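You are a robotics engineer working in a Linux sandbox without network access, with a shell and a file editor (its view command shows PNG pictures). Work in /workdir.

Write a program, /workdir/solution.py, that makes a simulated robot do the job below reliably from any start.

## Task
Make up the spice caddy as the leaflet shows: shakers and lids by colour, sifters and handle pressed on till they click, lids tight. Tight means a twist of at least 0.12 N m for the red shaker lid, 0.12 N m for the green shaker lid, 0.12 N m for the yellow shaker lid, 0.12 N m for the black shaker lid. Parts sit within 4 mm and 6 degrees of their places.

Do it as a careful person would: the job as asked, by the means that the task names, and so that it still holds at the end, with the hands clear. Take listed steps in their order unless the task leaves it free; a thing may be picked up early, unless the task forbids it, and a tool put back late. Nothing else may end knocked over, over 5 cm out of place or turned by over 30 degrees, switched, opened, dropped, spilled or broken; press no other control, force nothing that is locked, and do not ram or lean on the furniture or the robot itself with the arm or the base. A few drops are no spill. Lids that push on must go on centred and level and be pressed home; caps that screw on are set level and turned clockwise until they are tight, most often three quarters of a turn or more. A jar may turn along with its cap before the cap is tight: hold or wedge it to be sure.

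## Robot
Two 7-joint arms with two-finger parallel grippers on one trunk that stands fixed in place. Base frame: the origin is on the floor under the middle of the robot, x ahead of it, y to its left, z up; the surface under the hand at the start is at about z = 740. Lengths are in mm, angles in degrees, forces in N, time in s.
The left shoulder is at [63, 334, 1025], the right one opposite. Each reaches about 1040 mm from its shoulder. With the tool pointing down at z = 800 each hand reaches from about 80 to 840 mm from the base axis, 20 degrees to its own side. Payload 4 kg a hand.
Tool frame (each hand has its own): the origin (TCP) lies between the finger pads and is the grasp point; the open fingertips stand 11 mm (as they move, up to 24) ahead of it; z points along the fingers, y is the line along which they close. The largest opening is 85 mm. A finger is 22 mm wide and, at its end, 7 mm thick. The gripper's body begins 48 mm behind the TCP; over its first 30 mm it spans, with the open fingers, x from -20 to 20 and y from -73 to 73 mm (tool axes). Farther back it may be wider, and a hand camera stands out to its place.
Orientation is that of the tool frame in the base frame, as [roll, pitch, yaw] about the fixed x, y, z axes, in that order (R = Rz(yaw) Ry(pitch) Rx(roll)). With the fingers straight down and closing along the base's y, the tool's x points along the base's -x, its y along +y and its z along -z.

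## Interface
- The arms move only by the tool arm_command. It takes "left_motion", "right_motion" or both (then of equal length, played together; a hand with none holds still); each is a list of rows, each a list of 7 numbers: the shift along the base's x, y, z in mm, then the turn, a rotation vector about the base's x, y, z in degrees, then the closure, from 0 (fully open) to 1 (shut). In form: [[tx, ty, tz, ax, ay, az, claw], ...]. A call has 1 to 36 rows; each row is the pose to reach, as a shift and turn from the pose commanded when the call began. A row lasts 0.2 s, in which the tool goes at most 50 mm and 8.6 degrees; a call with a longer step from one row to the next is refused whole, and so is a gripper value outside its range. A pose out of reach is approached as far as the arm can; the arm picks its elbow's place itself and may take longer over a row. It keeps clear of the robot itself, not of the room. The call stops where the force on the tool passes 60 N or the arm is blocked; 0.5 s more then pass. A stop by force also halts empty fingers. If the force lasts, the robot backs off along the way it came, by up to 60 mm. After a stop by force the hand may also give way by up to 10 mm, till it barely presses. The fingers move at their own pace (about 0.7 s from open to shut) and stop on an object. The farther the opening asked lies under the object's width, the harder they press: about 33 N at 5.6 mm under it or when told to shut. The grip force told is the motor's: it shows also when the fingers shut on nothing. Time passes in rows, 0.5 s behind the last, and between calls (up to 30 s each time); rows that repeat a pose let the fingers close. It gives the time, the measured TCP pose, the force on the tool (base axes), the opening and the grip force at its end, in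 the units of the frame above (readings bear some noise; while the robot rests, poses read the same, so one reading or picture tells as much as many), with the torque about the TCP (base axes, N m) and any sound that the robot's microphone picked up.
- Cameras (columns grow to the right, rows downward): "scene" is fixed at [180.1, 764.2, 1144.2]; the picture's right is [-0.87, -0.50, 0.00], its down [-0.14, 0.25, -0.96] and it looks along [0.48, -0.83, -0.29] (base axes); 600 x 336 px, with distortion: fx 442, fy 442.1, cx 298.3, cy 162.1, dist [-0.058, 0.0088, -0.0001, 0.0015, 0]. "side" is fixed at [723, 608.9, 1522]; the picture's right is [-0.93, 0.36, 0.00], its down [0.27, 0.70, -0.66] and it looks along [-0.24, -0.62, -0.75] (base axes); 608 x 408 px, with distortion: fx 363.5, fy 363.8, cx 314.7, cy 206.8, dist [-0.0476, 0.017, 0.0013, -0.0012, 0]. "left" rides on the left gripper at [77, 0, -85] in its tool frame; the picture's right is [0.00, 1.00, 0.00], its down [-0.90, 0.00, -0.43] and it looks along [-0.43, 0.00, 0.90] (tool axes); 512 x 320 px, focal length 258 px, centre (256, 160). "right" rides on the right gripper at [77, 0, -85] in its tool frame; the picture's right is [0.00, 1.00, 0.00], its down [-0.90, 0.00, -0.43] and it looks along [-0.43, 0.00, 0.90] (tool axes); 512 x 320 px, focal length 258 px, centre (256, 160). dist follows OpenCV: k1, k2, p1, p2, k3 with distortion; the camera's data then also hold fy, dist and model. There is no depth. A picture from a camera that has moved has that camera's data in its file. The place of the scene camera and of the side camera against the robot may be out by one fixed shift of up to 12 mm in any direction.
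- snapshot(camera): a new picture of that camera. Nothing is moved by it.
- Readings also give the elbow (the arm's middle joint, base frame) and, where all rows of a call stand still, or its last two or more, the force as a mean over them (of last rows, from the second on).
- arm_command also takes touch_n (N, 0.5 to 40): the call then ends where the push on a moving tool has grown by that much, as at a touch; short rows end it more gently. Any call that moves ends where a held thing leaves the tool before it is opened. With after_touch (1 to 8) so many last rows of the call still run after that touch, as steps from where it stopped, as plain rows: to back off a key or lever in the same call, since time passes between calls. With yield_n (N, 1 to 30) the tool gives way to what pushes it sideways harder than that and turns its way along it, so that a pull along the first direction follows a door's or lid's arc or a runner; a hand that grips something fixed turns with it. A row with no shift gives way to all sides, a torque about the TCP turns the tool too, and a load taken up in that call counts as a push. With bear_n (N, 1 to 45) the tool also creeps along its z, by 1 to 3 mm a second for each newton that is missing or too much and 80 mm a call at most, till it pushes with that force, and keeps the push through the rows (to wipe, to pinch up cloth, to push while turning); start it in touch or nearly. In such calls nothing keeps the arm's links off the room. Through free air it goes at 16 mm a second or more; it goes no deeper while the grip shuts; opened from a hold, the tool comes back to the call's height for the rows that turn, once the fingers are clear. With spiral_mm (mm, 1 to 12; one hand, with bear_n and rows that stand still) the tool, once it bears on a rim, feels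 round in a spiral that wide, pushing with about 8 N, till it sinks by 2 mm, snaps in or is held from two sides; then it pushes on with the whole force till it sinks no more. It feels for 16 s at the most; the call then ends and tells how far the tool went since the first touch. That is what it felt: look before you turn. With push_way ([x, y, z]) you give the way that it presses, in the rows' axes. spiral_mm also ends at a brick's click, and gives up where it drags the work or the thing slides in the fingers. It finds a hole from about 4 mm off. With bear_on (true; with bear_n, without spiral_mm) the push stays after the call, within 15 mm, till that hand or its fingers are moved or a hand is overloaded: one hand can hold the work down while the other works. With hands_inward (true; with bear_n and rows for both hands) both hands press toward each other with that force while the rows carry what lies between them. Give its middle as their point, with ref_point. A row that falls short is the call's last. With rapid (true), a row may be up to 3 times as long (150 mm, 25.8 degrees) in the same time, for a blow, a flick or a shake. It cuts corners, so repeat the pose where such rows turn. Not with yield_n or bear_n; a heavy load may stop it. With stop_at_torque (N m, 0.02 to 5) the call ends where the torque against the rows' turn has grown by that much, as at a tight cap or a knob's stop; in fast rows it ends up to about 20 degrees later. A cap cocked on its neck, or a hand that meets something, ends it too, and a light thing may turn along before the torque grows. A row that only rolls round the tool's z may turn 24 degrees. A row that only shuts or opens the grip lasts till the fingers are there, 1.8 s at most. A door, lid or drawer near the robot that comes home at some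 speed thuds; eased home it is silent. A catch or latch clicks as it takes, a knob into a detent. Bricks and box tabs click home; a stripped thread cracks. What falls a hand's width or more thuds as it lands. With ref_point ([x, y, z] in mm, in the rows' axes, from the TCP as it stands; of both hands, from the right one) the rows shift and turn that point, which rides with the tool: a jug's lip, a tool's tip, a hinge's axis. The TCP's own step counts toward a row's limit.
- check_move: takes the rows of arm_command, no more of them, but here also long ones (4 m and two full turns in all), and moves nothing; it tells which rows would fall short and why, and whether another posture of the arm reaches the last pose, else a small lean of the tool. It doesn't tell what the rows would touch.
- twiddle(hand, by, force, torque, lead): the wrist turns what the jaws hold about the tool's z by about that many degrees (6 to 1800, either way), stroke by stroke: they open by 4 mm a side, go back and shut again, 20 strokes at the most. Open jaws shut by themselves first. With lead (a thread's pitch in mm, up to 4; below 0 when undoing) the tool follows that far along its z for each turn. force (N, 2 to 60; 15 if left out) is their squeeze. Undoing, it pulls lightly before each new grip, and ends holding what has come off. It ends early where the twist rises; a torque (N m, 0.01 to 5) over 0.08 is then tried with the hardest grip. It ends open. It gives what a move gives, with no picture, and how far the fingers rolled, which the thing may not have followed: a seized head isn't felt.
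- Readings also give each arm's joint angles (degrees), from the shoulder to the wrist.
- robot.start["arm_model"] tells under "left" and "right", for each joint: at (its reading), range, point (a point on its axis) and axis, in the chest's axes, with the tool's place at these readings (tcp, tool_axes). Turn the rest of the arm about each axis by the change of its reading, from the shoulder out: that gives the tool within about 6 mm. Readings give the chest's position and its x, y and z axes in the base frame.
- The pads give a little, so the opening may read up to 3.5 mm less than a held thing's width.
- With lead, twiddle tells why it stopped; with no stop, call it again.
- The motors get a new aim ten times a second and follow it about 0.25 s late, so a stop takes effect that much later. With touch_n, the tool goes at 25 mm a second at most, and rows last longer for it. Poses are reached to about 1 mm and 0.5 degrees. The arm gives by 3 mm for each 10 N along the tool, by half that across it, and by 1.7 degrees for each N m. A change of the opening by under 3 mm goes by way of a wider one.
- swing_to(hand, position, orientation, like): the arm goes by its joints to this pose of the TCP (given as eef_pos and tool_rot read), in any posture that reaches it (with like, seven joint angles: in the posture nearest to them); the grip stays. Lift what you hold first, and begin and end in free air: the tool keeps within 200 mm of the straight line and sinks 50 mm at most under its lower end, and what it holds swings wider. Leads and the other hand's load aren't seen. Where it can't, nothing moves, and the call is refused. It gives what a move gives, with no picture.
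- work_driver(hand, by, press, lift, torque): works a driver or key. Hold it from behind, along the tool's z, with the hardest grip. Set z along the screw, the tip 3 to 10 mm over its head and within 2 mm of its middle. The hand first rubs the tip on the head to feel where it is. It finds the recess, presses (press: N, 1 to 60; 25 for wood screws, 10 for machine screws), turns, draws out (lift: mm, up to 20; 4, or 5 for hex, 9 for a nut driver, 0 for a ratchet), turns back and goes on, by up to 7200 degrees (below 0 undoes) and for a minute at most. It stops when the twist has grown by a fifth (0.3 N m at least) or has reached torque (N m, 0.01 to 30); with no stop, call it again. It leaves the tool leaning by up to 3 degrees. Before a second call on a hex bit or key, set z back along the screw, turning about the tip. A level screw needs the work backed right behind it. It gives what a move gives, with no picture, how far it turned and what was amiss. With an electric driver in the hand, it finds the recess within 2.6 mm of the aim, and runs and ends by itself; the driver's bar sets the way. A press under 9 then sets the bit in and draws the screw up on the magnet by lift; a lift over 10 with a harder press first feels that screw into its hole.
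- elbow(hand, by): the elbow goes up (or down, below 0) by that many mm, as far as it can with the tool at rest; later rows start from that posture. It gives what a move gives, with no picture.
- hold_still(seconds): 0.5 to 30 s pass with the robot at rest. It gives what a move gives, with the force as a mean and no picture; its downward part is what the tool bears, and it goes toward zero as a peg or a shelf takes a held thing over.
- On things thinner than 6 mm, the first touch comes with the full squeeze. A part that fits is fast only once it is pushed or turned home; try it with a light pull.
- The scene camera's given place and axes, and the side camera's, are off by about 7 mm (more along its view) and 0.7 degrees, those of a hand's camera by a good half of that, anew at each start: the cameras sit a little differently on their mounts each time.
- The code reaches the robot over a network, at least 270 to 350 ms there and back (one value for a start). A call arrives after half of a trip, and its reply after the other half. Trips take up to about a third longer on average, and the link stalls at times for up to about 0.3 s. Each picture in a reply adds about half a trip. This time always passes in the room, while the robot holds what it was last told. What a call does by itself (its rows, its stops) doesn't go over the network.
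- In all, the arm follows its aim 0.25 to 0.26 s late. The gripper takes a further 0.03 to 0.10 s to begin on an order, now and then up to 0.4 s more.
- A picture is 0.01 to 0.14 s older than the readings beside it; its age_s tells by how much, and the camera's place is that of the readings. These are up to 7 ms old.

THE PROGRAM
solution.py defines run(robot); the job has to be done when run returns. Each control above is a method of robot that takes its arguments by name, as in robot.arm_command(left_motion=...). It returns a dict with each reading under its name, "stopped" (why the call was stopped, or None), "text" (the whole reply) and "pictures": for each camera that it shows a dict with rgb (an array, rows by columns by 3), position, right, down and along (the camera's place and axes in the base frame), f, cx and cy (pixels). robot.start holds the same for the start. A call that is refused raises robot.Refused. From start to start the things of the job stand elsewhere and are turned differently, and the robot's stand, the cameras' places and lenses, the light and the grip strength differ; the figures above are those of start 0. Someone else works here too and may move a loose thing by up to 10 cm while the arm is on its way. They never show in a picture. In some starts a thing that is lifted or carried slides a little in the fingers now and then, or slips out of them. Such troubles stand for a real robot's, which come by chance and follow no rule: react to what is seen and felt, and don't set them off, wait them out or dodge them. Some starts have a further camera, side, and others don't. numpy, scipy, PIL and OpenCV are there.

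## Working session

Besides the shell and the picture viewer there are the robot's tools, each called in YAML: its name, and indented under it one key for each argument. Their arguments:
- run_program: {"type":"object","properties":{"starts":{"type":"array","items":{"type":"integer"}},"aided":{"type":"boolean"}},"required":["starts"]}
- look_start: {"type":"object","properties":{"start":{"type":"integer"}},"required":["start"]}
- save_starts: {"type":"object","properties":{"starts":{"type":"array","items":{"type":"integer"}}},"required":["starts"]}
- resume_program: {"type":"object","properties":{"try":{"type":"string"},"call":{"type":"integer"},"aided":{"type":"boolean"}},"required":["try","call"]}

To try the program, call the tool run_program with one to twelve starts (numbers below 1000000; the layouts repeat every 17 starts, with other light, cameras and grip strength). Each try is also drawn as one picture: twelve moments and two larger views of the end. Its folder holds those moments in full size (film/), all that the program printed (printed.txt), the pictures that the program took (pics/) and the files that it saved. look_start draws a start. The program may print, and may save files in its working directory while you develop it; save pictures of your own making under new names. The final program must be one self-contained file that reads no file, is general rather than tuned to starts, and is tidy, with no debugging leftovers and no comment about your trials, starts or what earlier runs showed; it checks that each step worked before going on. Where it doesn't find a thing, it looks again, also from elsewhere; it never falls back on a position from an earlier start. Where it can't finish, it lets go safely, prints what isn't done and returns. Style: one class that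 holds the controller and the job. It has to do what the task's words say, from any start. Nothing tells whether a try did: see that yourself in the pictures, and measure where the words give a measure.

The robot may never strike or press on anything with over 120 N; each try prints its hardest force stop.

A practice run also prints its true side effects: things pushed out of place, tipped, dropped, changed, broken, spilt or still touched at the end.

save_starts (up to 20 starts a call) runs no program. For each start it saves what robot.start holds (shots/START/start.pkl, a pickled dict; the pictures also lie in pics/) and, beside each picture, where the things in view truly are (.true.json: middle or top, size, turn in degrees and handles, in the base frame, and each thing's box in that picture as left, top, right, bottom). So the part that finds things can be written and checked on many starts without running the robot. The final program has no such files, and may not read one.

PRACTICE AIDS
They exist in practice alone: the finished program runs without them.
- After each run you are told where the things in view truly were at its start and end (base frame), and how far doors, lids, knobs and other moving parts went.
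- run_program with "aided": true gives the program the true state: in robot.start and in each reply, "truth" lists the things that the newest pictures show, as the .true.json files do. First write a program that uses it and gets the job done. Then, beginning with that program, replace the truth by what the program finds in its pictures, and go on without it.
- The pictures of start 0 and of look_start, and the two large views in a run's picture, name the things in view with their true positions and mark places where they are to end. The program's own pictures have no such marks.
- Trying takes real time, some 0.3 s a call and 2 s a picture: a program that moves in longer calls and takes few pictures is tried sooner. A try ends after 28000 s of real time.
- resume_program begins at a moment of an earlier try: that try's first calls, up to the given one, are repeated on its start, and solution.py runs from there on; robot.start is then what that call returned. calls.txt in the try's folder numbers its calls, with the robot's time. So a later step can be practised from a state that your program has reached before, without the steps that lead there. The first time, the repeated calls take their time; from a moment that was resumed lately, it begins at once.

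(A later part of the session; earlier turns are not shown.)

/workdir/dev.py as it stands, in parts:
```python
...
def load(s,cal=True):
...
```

run_program:
  starts: [53,54,55,64,67,52,57,58,60,62,63,65]
  aided: true

```text
start 53: the program ran to its end; ended at 995 s after 336 calls; force stops 0; side effects: none; picture: runs/011_start53/film.png
truly, at the start (base frame, mm): spice caddy middle [654.0, 76.0, 757.0], turned -90.0 degrees; paprika shaker middle [691.0, 294.0, 788.0], turned -119.0 degrees; oregano shaker middle [608.0, 402.0, 788.0], turned -89.0 degrees; garlic shaker middle [482.0, 306.0, 784.0], turned 125.0 degrees; pepper shaker middle [672.0, 429.0, 788.0], turned 103.0 degrees; white sifter middle [502.0, -56.0, 745.0], turned -99.0 degrees; red shaker lid middle [688.0, -208.0, 756.0], turned 91.0 degrees; white sifter middle [522.0, -147.0, 745.0], turned -136.0 degrees; green shaker lid middle [710.0, -78.0, 756.0], turned 143.0 degrees; white sifter middle [533.0, -227.0, 745.0], turned 115.0 degrees; yellow shaker lid middle [710.0, -316.0, 756.0], turned -121.0 degrees; white sifter middle [604.0, -266.0, 749.0], turned 91.0 degrees; black shaker lid middle [688.0, -148.0, 756.0], turned 91.0 degrees; caddy handle middle [608.0, -393.0, 758.0], turned 69.0 degrees; lid tray middle [648.0, -206.0, 754.0], turned -89.0 degrees; shaker tray middle [659.0, 358.0, 746.0], turned -85.0 degrees
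truly, at the end (base frame, mm): spice caddy middle [453.0, 110.0, 757.0], turned -96.0 degrees; paprika shaker middle [411.0, 160.0, 792.0], turned -97.0 degrees; oregano shaker middle [403.0, 68.0, 792.0], turned -97.0 degrees; garlic shaker middle [502.0, 151.0, 792.0], turned -6.0 degrees; pepper shaker middle [494.0, 60.0, 792.0], turned 172.0 degrees; white sifter middle [411.0, 160.0, 834.0], turned -106.0 degrees; red shaker lid middle [411.0, 160.0, 831.0], turned 23.0 degrees; white sifter middle [502.0, 151.0, 834.0], turned -8.0 degrees; green shaker lid middle [403.0, 68.0, 831.0], turned 165.0 degrees; white sifter middle [494.0, 60.0, 834.0], turned -133.0 degrees; yellow shaker lid middle [502.0, 151.0, 831.0], turned -8.0 degrees; white sifter middle [403.0, 68.0, 834.0], turned 136.0 degrees; black shaker lid middle [494.0, 60.0, 831.0], turned -171.0 degrees; caddy handle middle [453.0, 110.0, 826.0], turned 33.0 degrees; shaker tray middle [659.0, 358.0, 746.0], turned -85.0 degrees; lid tray middle [648.0, -206.0, 754.0], turned -89.0 degrees
fitted 13 t 994.6 calls 337 real 1294

start 54: the program ran to its end; ended at 1036 s after 370 calls; force stops 0; side effects: none; picture: runs/011_start54/film.png
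truly, at the start (base frame, mm): spice caddy middle [705.0, 5.0, 757.0], turned -74.0 degrees; paprika shaker middle [761.0, 204.0, 788.0], turned -84.0 degrees; oregano shaker middle [660.0, 294.0, 788.0], turned -91.0 degrees; garlic shaker middle [663.0, 215.0, 788.0], turned -105.0 degrees; pepper shaker middle [767.0, 277.0, 788.0], turned -145.0 degrees; white sifter middle [530.0, -165.0, 745.0], turned -108.0 degrees; red shaker lid middle [735.0, -302.0, 756.0], turned 90.0 degrees; white sifter middle [672.0, -209.0, 749.0], turned -91.0 degrees; green shaker lid middle [735.0, -182.0, 756.0], turned 90.0 degrees; white sifter middle [650.0, -300.0, 749.0], turned 90.0 degrees; yellow shaker lid middle [735.0, -362.0, 756.0], turned 90.0 degrees; white sifter middle [569.0, -354.0, 745.0], turned -5.0 degrees; black shaker lid middle [735.0, -242.0, 756.0], turned 90.0 degrees; caddy handle middle [708.0, -443.0, 757.0], turned 93.0 degrees; lid tray middle [695.0, -300.0, 754.0], turned -90.0 degrees; shaker tray middle [711.0, 249.0, 746.0], turned -87.0 degrees
truly, at the end (base frame, mm): spice caddy middle [537.0, -15.0, 757.0], turned -75.0 degrees; paprika shaker middle [480.0, 17.0, 792.0], turned -76.0 degrees; oregano shaker middle [505.0, -73.0, 792.0], turned 15.0 degrees; garlic shaker middle [571.0, 41.0, 792.0], turned -165.0 degrees; pepper shaker middle [593.0, -47.0, 792.0], turned 15.0 degrees; white sifter middle [593.0, -47.0, 834.0], turned -63.0 degrees; red shaker lid middle [480.0, 17.0, 831.0], turned 30.0 degrees; white sifter middle [571.0, 41.0, 834.0], turned -166.0 degrees; green shaker lid middle [505.0, -73.0, 831.0], turned 75.0 degrees; white sifter middle [505.0, -73.0, 834.0], turned 149.0 degrees; yellow shaker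 lid middle [571.0, 41.0, 831.0], turned 15.0 degrees; white sifter middle [480.0, 17.0, 834.0], turned -20.0 degrees; black shaker lid middle [593.0, -47.0, 831.0], turned -150.0 degrees; caddy handle middle [537.0, -15.0, 826.0], turned 81.0 degrees; lid tray middle [676.0, -294.0, 754.0], turned -83.0 degrees
fit_shaker green: the left hand stopped in row 2 (left hand): it sank and bears again, or is held from two sides; the commanded pose is now the measured one
fitted 13 t 1035.5 calls 371 real 1278

start 55: the program ran to its end; ended at 690 s after 247 calls; force stops 5, the hardest at 67 N; side effects: sifter is still touched; shaker lid paprika is still touched; picture: runs/011_start55/film.png
truly, at the start (base frame, mm): spice caddy middle [699.0, 66.0, 757.0], turned -90.0 degrees; paprika shaker middle [734.0, 328.0, 788.0], turned -51.0 degrees; oregano shaker middle [533.0, 410.0, 784.0], turned -129.0 degrees; garlic shaker middle [658.0, 294.0, 788.0], turned -84.0 degrees; pepper shaker middle [758.0, 417.0, 788.0], turned 94.0 degrees; white sifter middle [650.0, -80.0, 749.0], turned 90.0 degrees; red shaker lid middle [735.0, -202.0, 756.0], turned 90.0 degrees; white sifter middle [574.0, -108.0, 745.0], turned -74.0 degrees; green shaker lid middle [735.0, -82.0, 756.0], turned 90.0 degrees; white sifter middle [650.0, -200.0, 749.0], turned 90.0 degrees; yellow shaker lid middle [735.0, -262.0, 756.0], turned 90.0 degrees; white sifter middle [555.0, -203.0, 745.0], turned 107.0 degrees; black shaker lid middle [735.0, -142.0, 756.0], turned 90.0 degrees; caddy handle middle [779.0, -326.0, 764.0], turned -86.0 degrees; lid tray middle [695.0, -200.0, 754.0], turned -90.0 degrees
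truly, at the end (base frame, mm): spice caddy middle [470.0, -87.0, 757.0], turned -60.0 degrees; paprika shaker middle [480.0, -105.0, 823.0], turned -110.0 degrees; oregano shaker middle [452.0, -150.0, 792.0], turned -150.0 degrees; garlic shaker middle [487.0, -23.0, 792.0], turned -149.0 degrees; pepper shaker middle [534.0, -104.0, 792.0], turned -150.0 degrees; white sifter middle [534.0, -103.0, 834.0], turned -75.0 degrees; red shaker lid middle [503.0, -119.0, 860.0], turned 3.0 degrees; white sifter middle [487.0, -23.0, 834.0], turned -118.0 degrees; green shaker lid middle [735.0, -82.0, 756.0], turned 90.0 degrees; white sifter middle [452.0, -150.0, 834.0], turned 151.0 degrees; yellow shaker lid middle [735.0, -262.0, 756.0], turned 90.0 degrees; white sifter middle [501.0, -116.0, 857.0], turned 60.0 degrees; black shaker lid middle [735.0, -142.0, 756.0], turned 90.0 degrees; caddy handle middle [779.0, -326.0, 764.0], turned -86.0 degrees; lid tray middle [695.0, -200.0, 754.0], turned -90.0 degrees; shaker tray middle [702.0, 345.0, 746.0], turned -86.0 degrees
fit_lid red: the right hand stopped in row 2 (right hand): it sank and bears again, or is held from two sides; the commanded pose is now the measured one
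fit_lid red: the right hand stopped in row 5 (right hand): the force on the tool passed its limit at 67 N (the readings are from after the stop); the commanded pose is now the measured one
fit_lid red: the right hand stopped in row 5 (right hand): the force on the tool passed its limit at 66 N (the readings are from after the stop); the commanded pose is now the measured one
park : the right hand stopped in row 5 (right hand): the force on the tool passed its limit at 61 N (the readings are from after the stop); the commanded pose is now the measured one
park : the right hand stopped in row 5 (right hand): the force on the tool passed its limit at 62 N (the readings are from after the stop); the commanded pose is now the measured one
park : the right hand stopped in row 5 (right hand): the force on the tool passed its limit at 62 N (the readings are from after the stop); the commanded pose is now the measured one
not done: fit_lid red
not done: fit_lid green
not done: fit_lid yellow
not done: fit_lid black
not done: fit_handle
not done: inspect
fitted 8 t 690.1 calls 248 real 1002

start 64: the program ran to its end; ended at 888 s after 313 calls; force stops 0; side effects: shaker lid pepper is still touched; picture: runs/011_start64/film.png
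truly, at the start (base frame, mm): spice caddy middle [643.0, -16.0, 757.0], turned -7.0 degrees; paprika shaker middle [688.0, 171.0, 788.0], turned -93.0 degrees; oregano shaker middle [558.0, 403.0, 784.0], turned -28.0 degrees; garlic shaker middle [570.0, 180.0, 788.0], turned 165.0 degrees; pepper shaker middle [698.0, 267.0, 788.0], turned -98.0 degrees; white sifter middle [503.0, -166.0, 745.0], turned 107.0 degrees; red shaker lid middle [697.0, -315.0, 756.0], turned 86.0 degrees; white sifter middle [505.0, -248.0, 745.0], turned -91.0 degrees; green shaker lid middle [724.0, -192.0, 756.0], turned 8.0 degrees; white sifter middle [496.0, -358.0, 745.0], turned 55.0 degrees; yellow shaker lid middle [713.0, -413.0, 756.0], turned 171.0 degrees; white sifter middle [598.0, -391.0, 749.0], turned 174.0 degrees; black shaker lid middle [701.0, -255.0, 756.0], turned 86.0 degrees; caddy handle middle [606.0, -520.0, 756.0], turned -18.0 degrees; lid tray middle [657.0, -311.0, 754.0], turned -94.0 degrees; shaker tray middle [645.0, 224.0, 746.0], turned -96.0 degrees
truly, at the end (base frame, mm): spice caddy middle [483.0, 4.0, 757.0], turned -12.0 degrees; paprika shaker middle [428.0, -32.0, 792.0], turned -104.0 degrees; oregano shaker middle [518.0, -50.0, 792.0], turned 77.0 degrees; garlic shaker middle [447.0, 58.0, 792.0], turned 166.0 degrees; pepper shaker middle [659.0, -39.0, 804.0], turned 151.0 degrees; white sifter middle [518.0, -50.0, 834.0], turned -176.0 degrees; red shaker lid middle [428.0, -32.0, 831.0], turned 72.0 degrees; white sifter middle [447.0, 58.0, 834.0], turned -135.0 degrees; green shaker lid middle [518.0, -50.0, 831.0], turned 99.0 degrees; white sifter middle [660.0, -38.0, 846.0], turned 175.0 degrees; yellow shaker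 lid middle [447.0, 58.0, 831.0], turned 173.0 degrees; white sifter middle [428.0, -32.0, 834.0], turned -155.0 degrees; black shaker lid middle [660.0, -38.0, 847.0], turned -154.0 degrees; caddy handle middle [606.0, -520.0, 756.0], turned -18.0 degrees; caddy leaflet middle [916.0, 55.0, 873.0], turned -89.0 degrees; shaker tray middle [645.0, 224.0, 746.0], turned -96.0 degrees
fit_lid black: the right hand stopped in row 2 (right hand): it sank and bears again, or is held from two sides; the commanded pose is now the measured one
fit_lid black: the right hand met something on its way down
fit_lid black: the right hand met something on its way down
park : the right hand met something on its way down
park : the right hand met something on its way down
park : the right hand met something on its way down
not done: fit_lid black
not done: fit_handle
not done: inspect
fitted 11 t 887.7 calls 314 real 1220

start 67: the program ran to its end; ended at 1182 s after 407 calls; force stops 0; side effects: none; picture: runs/011_start67/film.png
truly, at the start (base frame, mm): spice caddy middle [571.0, 108.0, 757.0], turned 140.0 degrees; paprika shaker middle [660.0, 283.0, 788.0], turned 2.0 degrees; oregano shaker middle [548.0, 371.0, 788.0], turned -92.0 degrees; garlic shaker middle [547.0, 302.0, 788.0], turned -88.0 degrees; pepper shaker middle [629.0, 367.0, 788.0], turned -64.0 degrees; white sifter middle [550.0, -80.0, 749.0], turned 90.0 degrees; red shaker lid middle [635.0, -202.0, 756.0], turned 90.0 degrees; white sifter middle [550.0, -140.0, 749.0], turned 90.0 degrees; green shaker lid middle [623.0, -75.0, 756.0], turned 27.0 degrees; white sifter middle [550.0, -200.0, 749.0], turned 90.0 degrees; yellow shaker lid middle [635.0, -262.0, 756.0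], turned 90.0 degrees; white sifter middle [550.0, -260.0, 749.0], turned 90.0 degrees; black shaker lid middle [739.0, -161.0, 752.0], turned 75.0 degrees; caddy handle middle [567.0, -344.0, 762.0], turned 25.0 degrees; lid tray middle [595.0, -200.0, 754.0], turned -90.0 degrees; shaker tray middle [595.0, 350.0, 746.0], turned -90.0 degrees
truly, at the end (base frame, mm): spice caddy middle [450.0, 108.0, 757.0], turned 137.0 degrees; paprika shaker middle [515.0, 111.0, 792.0], turned -43.0 degrees; oregano shaker middle [449.0, 173.0, 792.0], turned -135.0 degrees; garlic shaker middle [452.0, 43.0, 792.0], turned -44.0 degrees; pepper shaker middle [385.0, 105.0, 792.0], turned -135.0 degrees; white sifter middle [452.0, 43.0, 834.0], turned 91.0 degrees; red shaker lid middle [515.0, 111.0, 831.0], turned 167.0 degrees; white sifter middle [515.0, 111.0, 834.0], turned -176.0 degrees; green shaker lid middle [449.0, 173.0, 831.0], turned -93.0 degrees; white sifter middle [449.0, 173.0, 834.0], turned 0.0 degrees; yellow shaker lid middle [452.0, 43.0, 831.0], turned 167.0 degrees; white sifter middle [385.0, 105.0, 834.0], turned 46.0 degrees; black shaker lid middle [385.0, 105.0, 831.0], turned 76.0 degrees; caddy handle middle [380.0, -112.0, 753.0], turned 0.0 degrees; shaker tray middle [595.0, 350.0, 746.0], turned -90.0 degrees; lid tray middle [595.0, -200.0, 754.0], turned -90.0 degrees
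fit_handle : it found no way there; nothing moved
fit_handle : it found no way there; nothing moved
fit_handle : it found no way there; nothing moved
not done: fit_handle
not done: inspect
fitted 12 t 1181.9 calls 408 real 1467

start 52: the program ran to its end; ended at 693 s after 255 calls; force stops 0; side effects: shaker lid paprika is still touched; picture: runs/011_start52/film.png
truly, at the start (base frame, mm): spice caddy middle [602.0, -39.0, 757.0], turned 84.0 degrees; paprika shaker middle [645.0, 149.0, 788.0], turned -85.0 degrees; oregano shaker middle [569.0, 264.0, 788.0], turned -75.0 degrees; garlic shaker middle [567.0, 171.0, 788.0], turned -18.0 degrees; pepper shaker middle [735.0, 357.0, 784.0], turned -136.0 degrees; white sifter middle [570.0, -214.0, 749.0], turned 144.0 degrees; red shaker lid middle [635.0, -352.0, 756.0], turned 90.0 degrees; white sifter middle [456.0, -317.0, 745.0], turned 12.0 degrees; green shaker lid middle [635.0, -232.0, 756.0], turned 90.0 degrees; white sifter middle [572.0, -359.0, 749.0], turned 140.0 degrees; yellow shaker lid middle [650.0, -430.0, 756.0], turned -92.0 degrees; white sifter middle [538.0, -446.0, 749.0], turned 176.0 degrees; black shaker lid middle [635.0, -292.0, 756.0], turned 90.0 degrees; caddy handle middle [595.0, -465.0, 819.0], turned 90.0 degrees; shaker tray middle [595.0, 195.0, 746.0], turned -88.0 degrees; lid tray middle [595.0, -350.0, 754.0], turned -90.0 degrees
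truly, at the end (base frame, mm): spice caddy middle [461.0, -39.0, 757.0], turned 83.0 degrees; paprika shaker middle [620.0, -81.0, 804.0], turned -14.0 degrees; oregano shaker middle [512.0, 1.0, 792.0], turned -96.0 degrees; garlic shaker middle [410.0, -81.0, 792.0], turned -7.0 degrees; pepper shaker middle [422.0, 12.0, 792.0], turned 174.0 degrees; white sifter middle [410.0, -81.0, 834.0], turned 92.0 degrees; red shaker lid middle [620.0, -80.0, 847.0], turned -139.0 degrees; white sifter middle [512.0, 1.0, 834.0], turned -55.0 degrees; green shaker lid middle [635.0, -232.0, 756.0], turned 90.0 degrees; white sifter middle [620.0, -80.0, 846.0], turned -129.0 degrees; yellow shaker lid middle [650.0, -430.0, 756.0], turned -92.0 degrees; white sifter middle [422.0, 12.0, 834.0], turned 140.0 degrees; black shaker lid middle [635.0, -292.0, 756.0], turned 90.0 degrees; caddy handle middle [595.0, -465.0, 819.0], turned 90.0 degrees; caddy leaflet middle [833.0, -38.0, 873.0], turned -95.0 degrees; shaker tray middle [595.0, 195.0, 746.0], turned -88.0 degrees
fit_lid red: the right hand stopped in row 2 (right hand): it sank and bears again, or is held from two sides; the commanded pose is now the measured one
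fit_lid red: the right hand met something on its way down
fit_lid red: the right hand met something on its way down
park : the right hand met something on its way down
park : the right hand met something on its way down
park : the right hand met something on its way down
not done: fit_lid red
not done: fit_lid green
not done: fit_lid yellow
not done: fit_lid black
not done: fit_handle
not done: inspect
fitted 8 t 692.5 calls 256 real 1010

start 57: the program ran to its end; ended at 933 s after 328 calls; force stops 0; side effects: none; picture: runs/011_start57/film.png
truly, at the start (base frame, mm): spice caddy middle [694.0, 20.0, 757.0], turned -99.0 degrees; paprika shaker middle [723.0, 219.0, 788.0], turned 142.0 degrees; oregano shaker middle [533.0, 364.0, 784.0], turned -64.0 degrees; garlic shaker middle [537.0, 170.0, 784.0], turned 88.0 degrees; pepper shaker middle [802.0, 412.0, 784.0], turned -12.0 degrees; white sifter middle [676.0, -189.0, 749.0], turned 93.0 degrees; red shaker lid middle [767.0, -307.0, 756.0], turned 93.0 degrees; white sifter middle [559.0, -209.0, 745.0], turned 30.0 degrees; green shaker lid middle [761.0, -187.0, 756.0], turned 93.0 degrees; white sifter middle [581.0, -301.0, 745.0], turned 171.0 degrees; yellow shaker lid middle [770.0, -367.0, 756.0], turned 93.0 degrees; white sifter middle [574.0, -365.0, 745.0], turned -11.0 degrees; black shaker lid middle [764.0, -247.0, 756.0], turned 93.0 degrees; caddy handle middle [733.0, -421.0, 819.0], turned 93.0 degrees; lid tray middle [727.0, -307.0, 754.0], turned -87.0 degrees; shaker tray middle [695.0, 250.0, 746.0], turned -90.0 degrees
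truly, at the end (base frame, mm): spice caddy middle [543.0, 0.0, 757.0], turned -105.0 degrees; paprika shaker middle [510.0, 57.0, 792.0], turned 163.0 degrees; oregano shaker middle [487.0, -32.0, 792.0], turned -105.0 degrees; garlic shaker middle [599.0, 33.0, 792.0], turned -16.0 degrees; pepper shaker middle [576.0, -57.0, 792.0], turned 74.0 degrees; white sifter middle [576.0, -57.0, 834.0], turned 112.0 degrees; red shaker lid middle [510.0, 57.0, 831.0], turned 91.0 degrees; white sifter middle [510.0, 57.0, 834.0], turned -17.0 degrees; green shaker lid middle [487.0, -32.0, 831.0], turned 49.0 degrees; white sifter middle [487.0, -32.0, 834.0], turned 171.0 degrees; yellow shaker lid middle [599.0, 33.0, 831.0], turned -59.0 degrees; white sifter middle [599.0, 33.0, 834.0], turned -87.0 degrees; black shaker lid middle [576.0, -57.0, 831.0], turned -157.0 degrees; caddy handle middle [543.0, 0.0, 826.0], turned 137.0 degrees; lid tray middle [727.0, -307.0, 754.0], turned -87.0 degrees; shaker tray middle [695.0, 250.0, 746.0], turned -90.0 degrees
fitted 13 t 932.9 calls 329 real 1238

start 58: the program ran to its end; ended at 996 s after 340 calls; force stops 0; side effects: none; picture: runs/011_start58/film.png
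truly, at the start (base frame, mm): spice caddy middle [728.0, -10.0, 757.0], turned 89.0 degrees; paprika shaker middle [753.0, 204.0, 788.0], turned 86.0 degrees; oregano shaker middle [678.0, 404.0, 784.0], turned 140.0 degrees; garlic shaker middle [647.0, 202.0, 788.0], turned -88.0 degrees; pepper shaker middle [852.0, 395.0, 784.0], turned 163.0 degrees; white sifter middle [533.0, -168.0, 745.0], turned -121.0 degrees; red shaker lid middle [744.0, -296.0, 756.0], turned 90.0 degrees; white sifter middle [659.0, -235.0, 749.0], turned 90.0 degrees; green shaker lid middle [744.0, -176.0, 756.0], turned 90.0 degrees; white sifter middle [551.0, -280.0, 745.0], turned 179.0 degrees; yellow shaker lid middle [744.0, -356.0, 756.0], turned 90.0 degrees; white sifter middle [549.0, -349.0, 745.0], turned 140.0 degrees; black shaker lid middle [744.0, -236.0, 756.0], turned 90.0 degrees; caddy handle middle [705.0, -410.0, 819.0], turned 90.0 degrees; shaker tray middle [695.0, 250.0, 746.0], turned -90.0 degrees; lid tray middle [704.0, -295.0, 754.0], turned -90.0 degrees
truly, at the end (base frame, mm): spice caddy middle [540.0, 10.0, 757.0], turned 84.0 degrees; paprika shaker middle [582.0, -41.0, 792.0], turned 174.0 degrees; oregano shaker middle [590.0, 52.0, 792.0], turned -7.0 degrees; garlic shaker middle [490.0, -32.0, 792.0], turned -97.0 degrees; pepper shaker middle [500.0, 60.0, 792.0], turned 172.0 degrees; white sifter middle [590.0, 52.0, 834.0], turned 158.0 degrees; red shaker lid middle [582.0, -41.0, 831.0], turned 144.0 degrees; white sifter middle [582.0, -41.0, 834.0], turned 175.0 degrees; green shaker lid middle [590.0, 52.0, 831.0], turned -37.0 degrees; white sifter middle [490.0, -32.0, 834.0], turned -143.0 degrees; yellow shaker lid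 middle [490.0, -32.0, 831.0], turned -157.0 degrees; white sifter middle [500.0, 60.0, 834.0], turned 103.0 degrees; black shaker lid middle [500.0, 60.0, 831.0], turned 37.0 degrees; caddy handle middle [540.0, 10.0, 826.0], turned 129.0 degrees; lid tray middle [704.0, -295.0, 754.0], turned -90.0 degrees; shaker tray middle [695.0, 250.0, 746.0], turned -90.0 degrees
fitted 13 t 995.7 calls 341 real 1282

start 60: the program ran to its end; ended at 697 s after 266 calls; force stops 4, the hardest at 65 N; side effects: sifter is still touched; shaker lid paprika is still touched; picture: runs/011_start60/film.png
truly, at the start (base frame, mm): spice caddy middle [647.0, 29.0, 757.0], turned -94.0 degrees; paprika shaker middle [692.0, 262.0, 788.0], turned 101.0 degrees; oregano shaker middle [618.0, 327.0, 788.0], turned -76.0 degrees; garlic shaker middle [597.0, 252.0, 788.0], turned -88.0 degrees; pepper shaker middle [811.0, 291.0, 784.0], turned -139.0 degrees; white sifter middle [469.0, -91.0, 745.0], turned 61.0 degrees; red shaker lid middle [685.0, -252.0, 756.0], turned 90.0 degrees; white sifter middle [502.0, -170.0, 745.0], turned 128.0 degrees; green shaker lid middle [685.0, -132.0, 756.0], turned 90.0 degrees; white sifter middle [529.0, -246.0, 745.0], turned -136.0 degrees; yellow shaker lid middle [685.0, -312.0, 756.0], turned 90.0 degrees; white sifter middle [600.0, -310.0, 749.0], turned 90.0 degrees; black shaker lid middle [685.0, -192.0, 756.0], turned 90.0 degrees; caddy handle middle [645.0, -365.0, 819.0], turned 90.0 degrees; lid tray middle [645.0, -250.0, 754.0], turned -90.0 degrees; shaker tray middle [645.0, 300.0, 746.0], turned -90.0 degrees
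truly, at the end (base frame, mm): spice caddy middle [448.0, -64.0, 757.0], turned -45.0 degrees; paprika shaker middle [425.0, -99.0, 865.0], turned 55.0 degrees; oregano shaker middle [449.0, -129.0, 792.0], turned 46.0 degrees; garlic shaker middle [448.0, 3.0, 792.0], turned -135.0 degrees; pepper shaker middle [513.0, -63.0, 792.0], turned 46.0 degrees; white sifter middle [449.0, -129.0, 834.0], turned 122.0 degrees; red shaker lid middle [461.0, -120.0, 864.0], turned 65.0 degrees; white sifter middle [448.0, 3.0, 834.0], turned -54.0 degrees; green shaker lid middle [685.0, -132.0, 756.0], turned 90.0 degrees; white sifter middle [461.0, -120.0, 864.0], turned -120.0 degrees; yellow shaker lid middle [685.0, -312.0, 756.0], turned 90.0 degrees; white sifter middle [513.0, -63.0, 834.0], turned -107.0 degrees; black shaker lid middle [685.0, -192.0, 756.0], turned 90.0 degrees; caddy handle middle [645.0, -365.0, 819.0], turned 90.0 degrees; lid tray middle [645.0, -250.0, 754.0], turned -90.0 degrees; shaker tray middle [645.0, 300.0, 746.0], turned -90.0 degrees
fit_lid red: the right hand stopped in row 2 (right hand): it sank and bears again, or is held from two sides; the commanded pose is now the measured one
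fit_lid red: the right hand met something on its way down
fit_lid red: the right hand stopped in row 6 (right hand): the force on the tool passed its limit at 61 N (the readings are from after the stop); the commanded pose is now the measured one
park : the right hand stopped in row 5 (right hand): the force on the tool passed its limit at 64 N (the readings are from after the stop); the commanded pose is now the measured one
park : the right hand stopped in row 5 (right hand): the force on the tool passed its limit at 64 N (the readings are from after the stop); the commanded pose is now the measured one
park : the right hand stopped in row 5 (right hand): the force on the tool passed its limit at 65 N (the readings are from after the stop); the commanded pose is now the measured one
not done: fit_lid red
not done: fit_lid green
not done: fit_lid yellow
not done: fit_lid black
not done: fit_handle
not done: inspect
fitted 8 t 696.9 calls 267 real 1050

start 62: the program ran to its end; ended at 940 s after 319 calls; force stops 0; side effects: none; picture: runs/011_start62/film.png
truly, at the start (base frame, mm): spice caddy middle [604.0, 162.0, 757.0], turned -69.0 degrees; paprika shaker middle [643.0, 352.0, 788.0], turned -87.0 degrees; oregano shaker middle [432.0, 392.0, 784.0], turned -75.0 degrees; garlic shaker middle [570.0, 370.0, 788.0], turned 3.0 degrees; pepper shaker middle [643.0, 448.0, 788.0], turned -92.0 degrees; white sifter middle [442.0, -51.0, 745.0], turned 166.0 degrees; red shaker lid middle [654.0, -158.0, 756.0], turned 95.0 degrees; white sifter middle [564.0, -105.0, 749.0], turned 95.0 degrees; green shaker lid middle [643.0, -39.0, 756.0], turned 95.0 degrees; white sifter middle [569.0, -164.0, 749.0], turned 95.0 degrees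; yellow shaker lid middle [660.0, -218.0, 756.0], turned 95.0 degrees; white sifter middle [460.0, -181.0, 745.0], turned 103.0 degrees; black shaker lid middle [648.0, -99.0, 756.0], turned 95.0 degrees; caddy handle middle [625.0, -275.0, 819.0], turned 95.0 degrees; shaker tray middle [595.0, 400.0, 746.0], turned -90.0 degrees; lid tray middle [614.0, -160.0, 754.0], turned -85.0 degrees
truly, at the end (base frame, mm): spice caddy middle [443.0, 120.0, 757.0], turned -76.0 degrees; paprika shaker middle [387.0, 153.0, 792.0], turned -166.0 degrees; oregano shaker middle [410.0, 63.0, 792.0], turned -76.0 degrees; garlic shaker middle [477.0, 176.0, 792.0], turned -78.0 degrees; pepper shaker middle [499.0, 86.0, 792.0], turned 104.0 degrees; white sifter middle [387.0, 153.0, 834.0], turned 176.0 degrees; red shaker lid middle [387.0, 153.0, 831.0], turned 12.0 degrees; white sifter middle [410.0, 63.0, 834.0], turned 108.0 degrees; green shaker lid middle [410.0, 63.0, 831.0], turned 78.0 degrees; white sifter middle [477.0, 176.0, 834.0], turned 32.0 degrees; yellow shaker lid middle [477.0, 176.0, 831.0], turned 122.0 degrees; black shaker lid middle [499.0, 86.0, 831.0], turned -161.0 degrees; caddy handle middle [443.0, 120.0, 826.0], turned 140.0 degrees; shaker tray middle [595.0, 400.0, 746.0], turned -90.0 degrees; lid tray middle [614.0, -160.0, 754.0], turned -85.0 degrees
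fitted 13 t 940.1 calls 320 real 1224

start 63: the program ran to its end; ended at 828 s after 294 calls; force stops 0; side effects: none; picture: runs/011_start63/film.png
truly, at the start (base frame, mm): spice caddy middle [637.0, 77.0, 757.0], turned -92.0 degrees; paprika shaker middle [667.0, 281.0, 788.0], turned -64.0 degrees; oregano shaker middle [597.0, 348.0, 788.0], turned -94.0 degrees; garlic shaker middle [494.0, 309.0, 784.0], turned -164.0 degrees; pepper shaker middle [631.0, 467.0, 784.0], turned 98.0 degrees; white sifter middle [480.0, -85.0, 745.0], turned 115.0 degrees; red shaker lid middle [708.0, -239.0, 756.0], turned 92.0 degrees; white sifter middle [622.0, -180.0, 749.0], turned 92.0 degrees; green shaker lid middle [705.0, -119.0, 756.0], turned 92.0 degrees; white sifter middle [519.0, -276.0, 745.0], turned -150.0 degrees; yellow shaker lid middle [710.0, -299.0, 756.0], turned 92.0 degrees; white sifter middle [521.0, -372.0, 745.0], turned 161.0 degrees; black shaker lid middle [707.0, -179.0, 756.0], turned 92.0 degrees; caddy handle middle [672.0, -353.0, 819.0], turned 92.0 degrees; lid tray middle [668.0, -238.0, 754.0], turned -88.0 degrees; shaker tray middle [645.0, 300.0, 746.0], turned -90.0 degrees
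truly, at the end (base frame, mm): spice caddy middle [479.0, 66.0, 757.0], turned -93.0 degrees; paprika shaker middle [435.0, 114.0, 792.0], turned -4.0 degrees; oregano shaker middle [431.0, 23.0, 792.0], turned -93.0 degrees; garlic shaker middle [477.0, -79.0, 763.0], turned 120.0 degrees; pepper shaker middle [523.0, 19.0, 792.0], turned 177.0 degrees; white sifter middle [431.0, 23.0, 834.0], turned 127.0 degrees; red shaker lid middle [435.0, 114.0, 831.0], turned 12.0 degrees; white sifter middle [435.0, 114.0, 834.0], turned 58.0 degrees; green shaker lid middle [431.0, 23.0, 831.0], turned 74.0 degrees; white sifter middle [523.0, 19.0, 834.0], turned -47.0 degrees; yellow shaker lid middle [498.0, -116.0, 764.0], turned -149.0 degrees; white sifter middle [498.0, -115.0, 764.0], turned 29.0 degrees; black shaker lid middle [707.0, -179.0, 756.0], turned 92.0 degrees; caddy handle middle [672.0, -353.0, 819.0], turned 92.0 degrees; lid tray middle [668.0, -238.0, 754.0], turned -88.0 degrees; shaker tray middle [645.0, 300.0, 746.0], turned -90.0 degrees
fit_lid yellow: the right hand stopped in row 2 (right hand): it sank and bears again, or is held from two sides; the commanded pose is now the measured one
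fit_lid yellow: the right hand met something on its way down
fit_lid yellow: the right hand met something on its way down
park : the right hand met something on its way down
not done: fit_lid yellow
not done: fit_lid black
not done: fit_handle
not done: inspect
fitted 10 t 827.5 calls 295 real 1149

start 65: the program ran to its end; ended at 977 s after 335 calls; force stops 0; side effects: none; picture: runs/011_start65/film.png
truly, at the start (base frame, mm): spice caddy middle [641.0, 118.0, 757.0], turned -176.0 degrees; paprika shaker middle [693.0, 302.0, 788.0], turned -87.0 degrees; oregano shaker middle [586.0, 363.0, 788.0], turned 71.0 degrees; garlic shaker middle [592.0, 281.0, 788.0], turned -171.0 degrees; pepper shaker middle [800.0, 395.0, 784.0], turned 8.0 degrees; white sifter middle [465.0, -59.0, 745.0], turned 159.0 degrees; red shaker lid middle [694.0, -203.0, 756.0], turned 92.0 degrees; white sifter middle [607.0, -144.0, 749.0], turned 92.0 degrees; green shaker lid middle [690.0, -83.0, 756.0], turned 92.0 degrees; white sifter middle [600.0, -202.0, 749.0], turned -13.0 degrees; yellow shaker lid middle [723.0, -285.0, 756.0], turned 172.0 degrees; white sifter middle [611.0, -263.0, 749.0], turned 92.0 degrees; black shaker lid middle [692.0, -143.0, 756.0], turned 92.0 degrees; caddy handle middle [658.0, -317.0, 819.0], turned 92.0 degrees; lid tray middle [654.0, -202.0, 754.0], turned -88.0 degrees; shaker tray middle [645.0, 350.0, 746.0], turned -90.0 degrees
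truly, at the end (base frame, mm): spice caddy middle [458.0, 96.0, 757.0], turned 168.0 degrees; paprika shaker middle [512.0, 132.0, 792.0], turned 167.0 degrees; oregano shaker middle [421.0, 150.0, 792.0], turned -13.0 degrees; garlic shaker middle [493.0, 42.0, 792.0], turned -104.0 degrees; pepper shaker middle [403.0, 60.0, 792.0], turned -14.0 degrees; white sifter middle [512.0, 133.0, 834.0], turned 86.0 degrees; red shaker lid middle [512.0, 133.0, 831.0], turned -46.0 degrees; white sifter middle [421.0, 150.0, 834.0], turned 19.0 degrees; green shaker lid middle [421.0, 150.0, 831.0], turned -17.0 degrees; white sifter middle [493.0, 42.0, 834.0], turned 93.0 degrees; yellow shaker lid middle [493.0, 42.0, 831.0], turned -171.0 degrees; white sifter middle [403.0, 60.0, 834.0], turned 138.0 degrees; black shaker lid middle [403.0, 60.0, 831.0], turned 108.0 degrees; caddy handle middle [458.0, 96.0, 826.0], turned 140.0 degrees; shaker tray middle [645.0, 350.0, 746.0], turned -90.0 degrees; lid tray middle [654.0, -202.0, 754.0], turned -88.0 degrees
fitted 13 t 976.3 calls 336 real 1234
```

```bash
cd /workdir && python3 - <<'E'
import pickle,numpy as np
for r in ('011_start53','011_start54','011_start67','010_start38','010_start47','010_start50'):
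    R=pickle.load(open(f'runs/{r}/replies.pkl','rb'))
    for i,(n,k,o) in enumerate(R):
        if n=='swing_to' and k['like'][0]==32:
            p=R[i-1][2]; print(r[4:],np.round(p['right_joint angles']).astype(int).tolist(),'->',np.round(k['orientation']).tolist(),'REF' if isinstance(o,str) else np.round(o['right_joint angles']).astype(int).tolist())
E
grep -h "spiral" runs/011*/log.txt | sed 's/, /,/g' | cut -c1-260 | sed -e "s/{'bear.*]}//" -e 's/stopped in row 2 ([a-z ]*)://' -e 's/; the comm.*//'; grep -h -B1 "spiral" runs/011*/log.txt | grep " push" | awk '{printf "%s ",$4}'; echo; cat runs/011*/log.txt | awk '/== fit_/{k=$4} / push /{a[k]=a[k]" "$4} END{for(k in a)print k,a[k]}'
```

```text
start53 [28, 20, -7, 81, 2, 79, -2] -> [-1.0, -86.0, -146.0] [26, 56, -8, 132, 2, -101, 6]
start54 [25, 20, -10, 81, 3, 79, -3] -> [174.0, -89.0, 38.0] [32, 50, 0, 133, 0, -92, 0]
start67 [30, 20, -3, 82, 1, 78, -1] -> [-1.0, -81.0, -147.0] REF
start67 [78, 46, 97, 84, -46, 100, -136] -> [175.0, 89.0, -153.0] REF
start67 [42, 20, 14, 82, -4, 79, -175] -> [-180.0, 77.0, -148.0] REF
start38 [15, 21, 1, 94, -1, 65, -19] -> [-0.0, -82.0, -147.0] REF
start38 [56, 30, 63, 96, -28, 72, -76] -> [179.0, 89.0, -148.0] REF
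start38 [12, 21, -3, 94, 1, 65, 45] -> [-179.0, 88.0, -146.0] [82, 89, 83, 135, -3, -85, 96]
start47 [5, 21, -13, 94, 5, 65, 53] -> [-9.0, 89.0, 24.0] REF
start47 [15, 21, 1, 94, 0, 65, 16] -> [-179.0, 88.0, -146.0] REF
start47 [58, 33, 68, 96, -31, 74, -73] -> [177.0, -89.0, 36.0] [32, 50, 0, 133, 0, -92, 0]
start50 [27, 21, 17, 95, -7, 65, -73] -> [0.0, -84.0, -148.0] REF
start50 [56, 31, 65, 96, -29, 72, -75] -> [-176.0, 89.0, -144.0] REF
start50 [13, 21, -2, 94, 1, 65, 44] -> [-180.0, 82.0, -147.0] REF
  611 235 arm_c r [500.3,-89.9,851.7] [180.0,-0.0,99.0] F [1.0,0.0,0.0] w 47.3  the right tool went since the first touch: [-1.8,-1.1,-5.4]  it sank and bears again,or is held from 
  315 113 arm_c l [406.3,63.5,808.9] [180.0,-0.0,-1.0] F [-2.0,1.0,6.0] w 46.1  the left tool went since the first touch: [-2.6,4.0,0.0]
  621 236 arm_c r [406.9,155.7,850.8] [-180.0,-1.0,-15.0] F [-3.0,0.0,5.0] w 46.4  the right tool went since the first touch: [-1.5,-0.3,0.0]
  303 115 arm_c l [505.0,-70.7,808.7] [180.0,-0.0,15.0] F [-0.0,1.0,1.0] w 45.9  the left tool went since the first touch: [-1.4,0.8,-23.5]  it sank and bears again,or is held from t
  626 237 arm_c r [426.2,110.0,850.7] [-180.0,1.0,-30.0] F [-1.0,0.0,-1.0] w 46.4  the right tool went since the first touch: [-0.5,-1.4,-4.7]  it sank and bears again,or is held fr
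  630 254 arm_c r [437.1,119.7,851.3] [180.0,-0.0,-20.0] F [0.0,-0.0,-0.0] w 46.5  the right tool went since the first touch: [-2.3,1.7,-5.2]  it sank and bears again,or is held fro
  749 273 arm_c r [525.3,113.4,851.6] [-179.0,1.0,148.0] F [1.0,-2.0,0.0] w 46.8  the right tool went since the first touch: [-1.1,1.9,-5.0]  it sank and bears again,or is held from
  820 293 arm_c r [536.8,41.6,850.9] [-180.0,1.0,137.0] F [0.0,-0.0,-0.0] w 46.7  the right tool went since the first touch: [0.2,2.2,0.3]  it sank and bears again,or is held from t
  350 131 arm_c l [445.8,173.3,809.2] [180.0,-0.0,-40.0] F [-1.0,-2.0,6.0] w 45.9  the left tool went since the first touch: [-1.0,-0.4,0.0]
  673 262 arm_c r [518.6,112.3,850.6] [-179.0,-0.0,141.0] F [-1.0,3.0,5.0] w 46.4  the right tool went since the first touch: [4.2,-1.2,0.4]
  765 283 arm_c r [447.8,172.2,852.2] [180.0,0.0,-40.0] F [-4.0,2.0,6.0] w 46.6  the right tool went since the first touch: [1.1,-0.2,0.2]
9.1 22.4 9.3 23.5 8.4 7.8 9.5 8.7 22.6 19.9 8.6 
fit_lid  9.1 9.3 3.9 3.6 3.3 4.0 3.9 5.0 4.0 8.4 3.6 3.8 3.9 3.8 3.4 3.9 3.9 4.0 7.8 3.5 4.1 4.0 4.3 3.7 3.9 9.5 4.3 4.5 4.7 8.7 3.6 -1.7 3.6 3.6 19.9 8.6 3.8 4.8
fit_handle  -0.2 1.3 0.5 -1.0 0.7 -0.5 0.1 0.7 -0.4
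fit_sifter  -0.6 -0.3 -0.3 -0.6 0.1 -0.5 -0.2 -0.3 -0.2 -0.3 -0.5 -1.4 0.2 -0.1 0.8 -1.0 -0.1 -0.2 -0.6 -0.8 -0.6 -0.2 -0.3 0.6 -0.4 -0.1 -0.0 -2.0 -0.7 1.5 0.4 0.8 0.4 -0.5 -0.4 0.8 1.6 0.0 -0.6 0.4 -0.0 -0.3 -0.6 1.7 3.3 9.3 -0.3 -0.2 -0.7
fit_shaker  0.1 -0.0 -0.2 -0.2 0.1 22.4 -0.1 0.4 0.1 23.5 0.1 0.6 0.7 0.0 -0.2 -0.2 0.0 -0.3 -0.1 0.2 -0.4 0.5 0.0 -0.0 -0.1 0.3 -0.0 0.2 0.1 0.1 0.2 0.6 0.1 0.6 0.0 0.0 -0.0 -0.0 0.3 -0.0 -0.3 -0.3 0.2 0.4 -0.2 0.2 22.6 -0.1 -0.3
```

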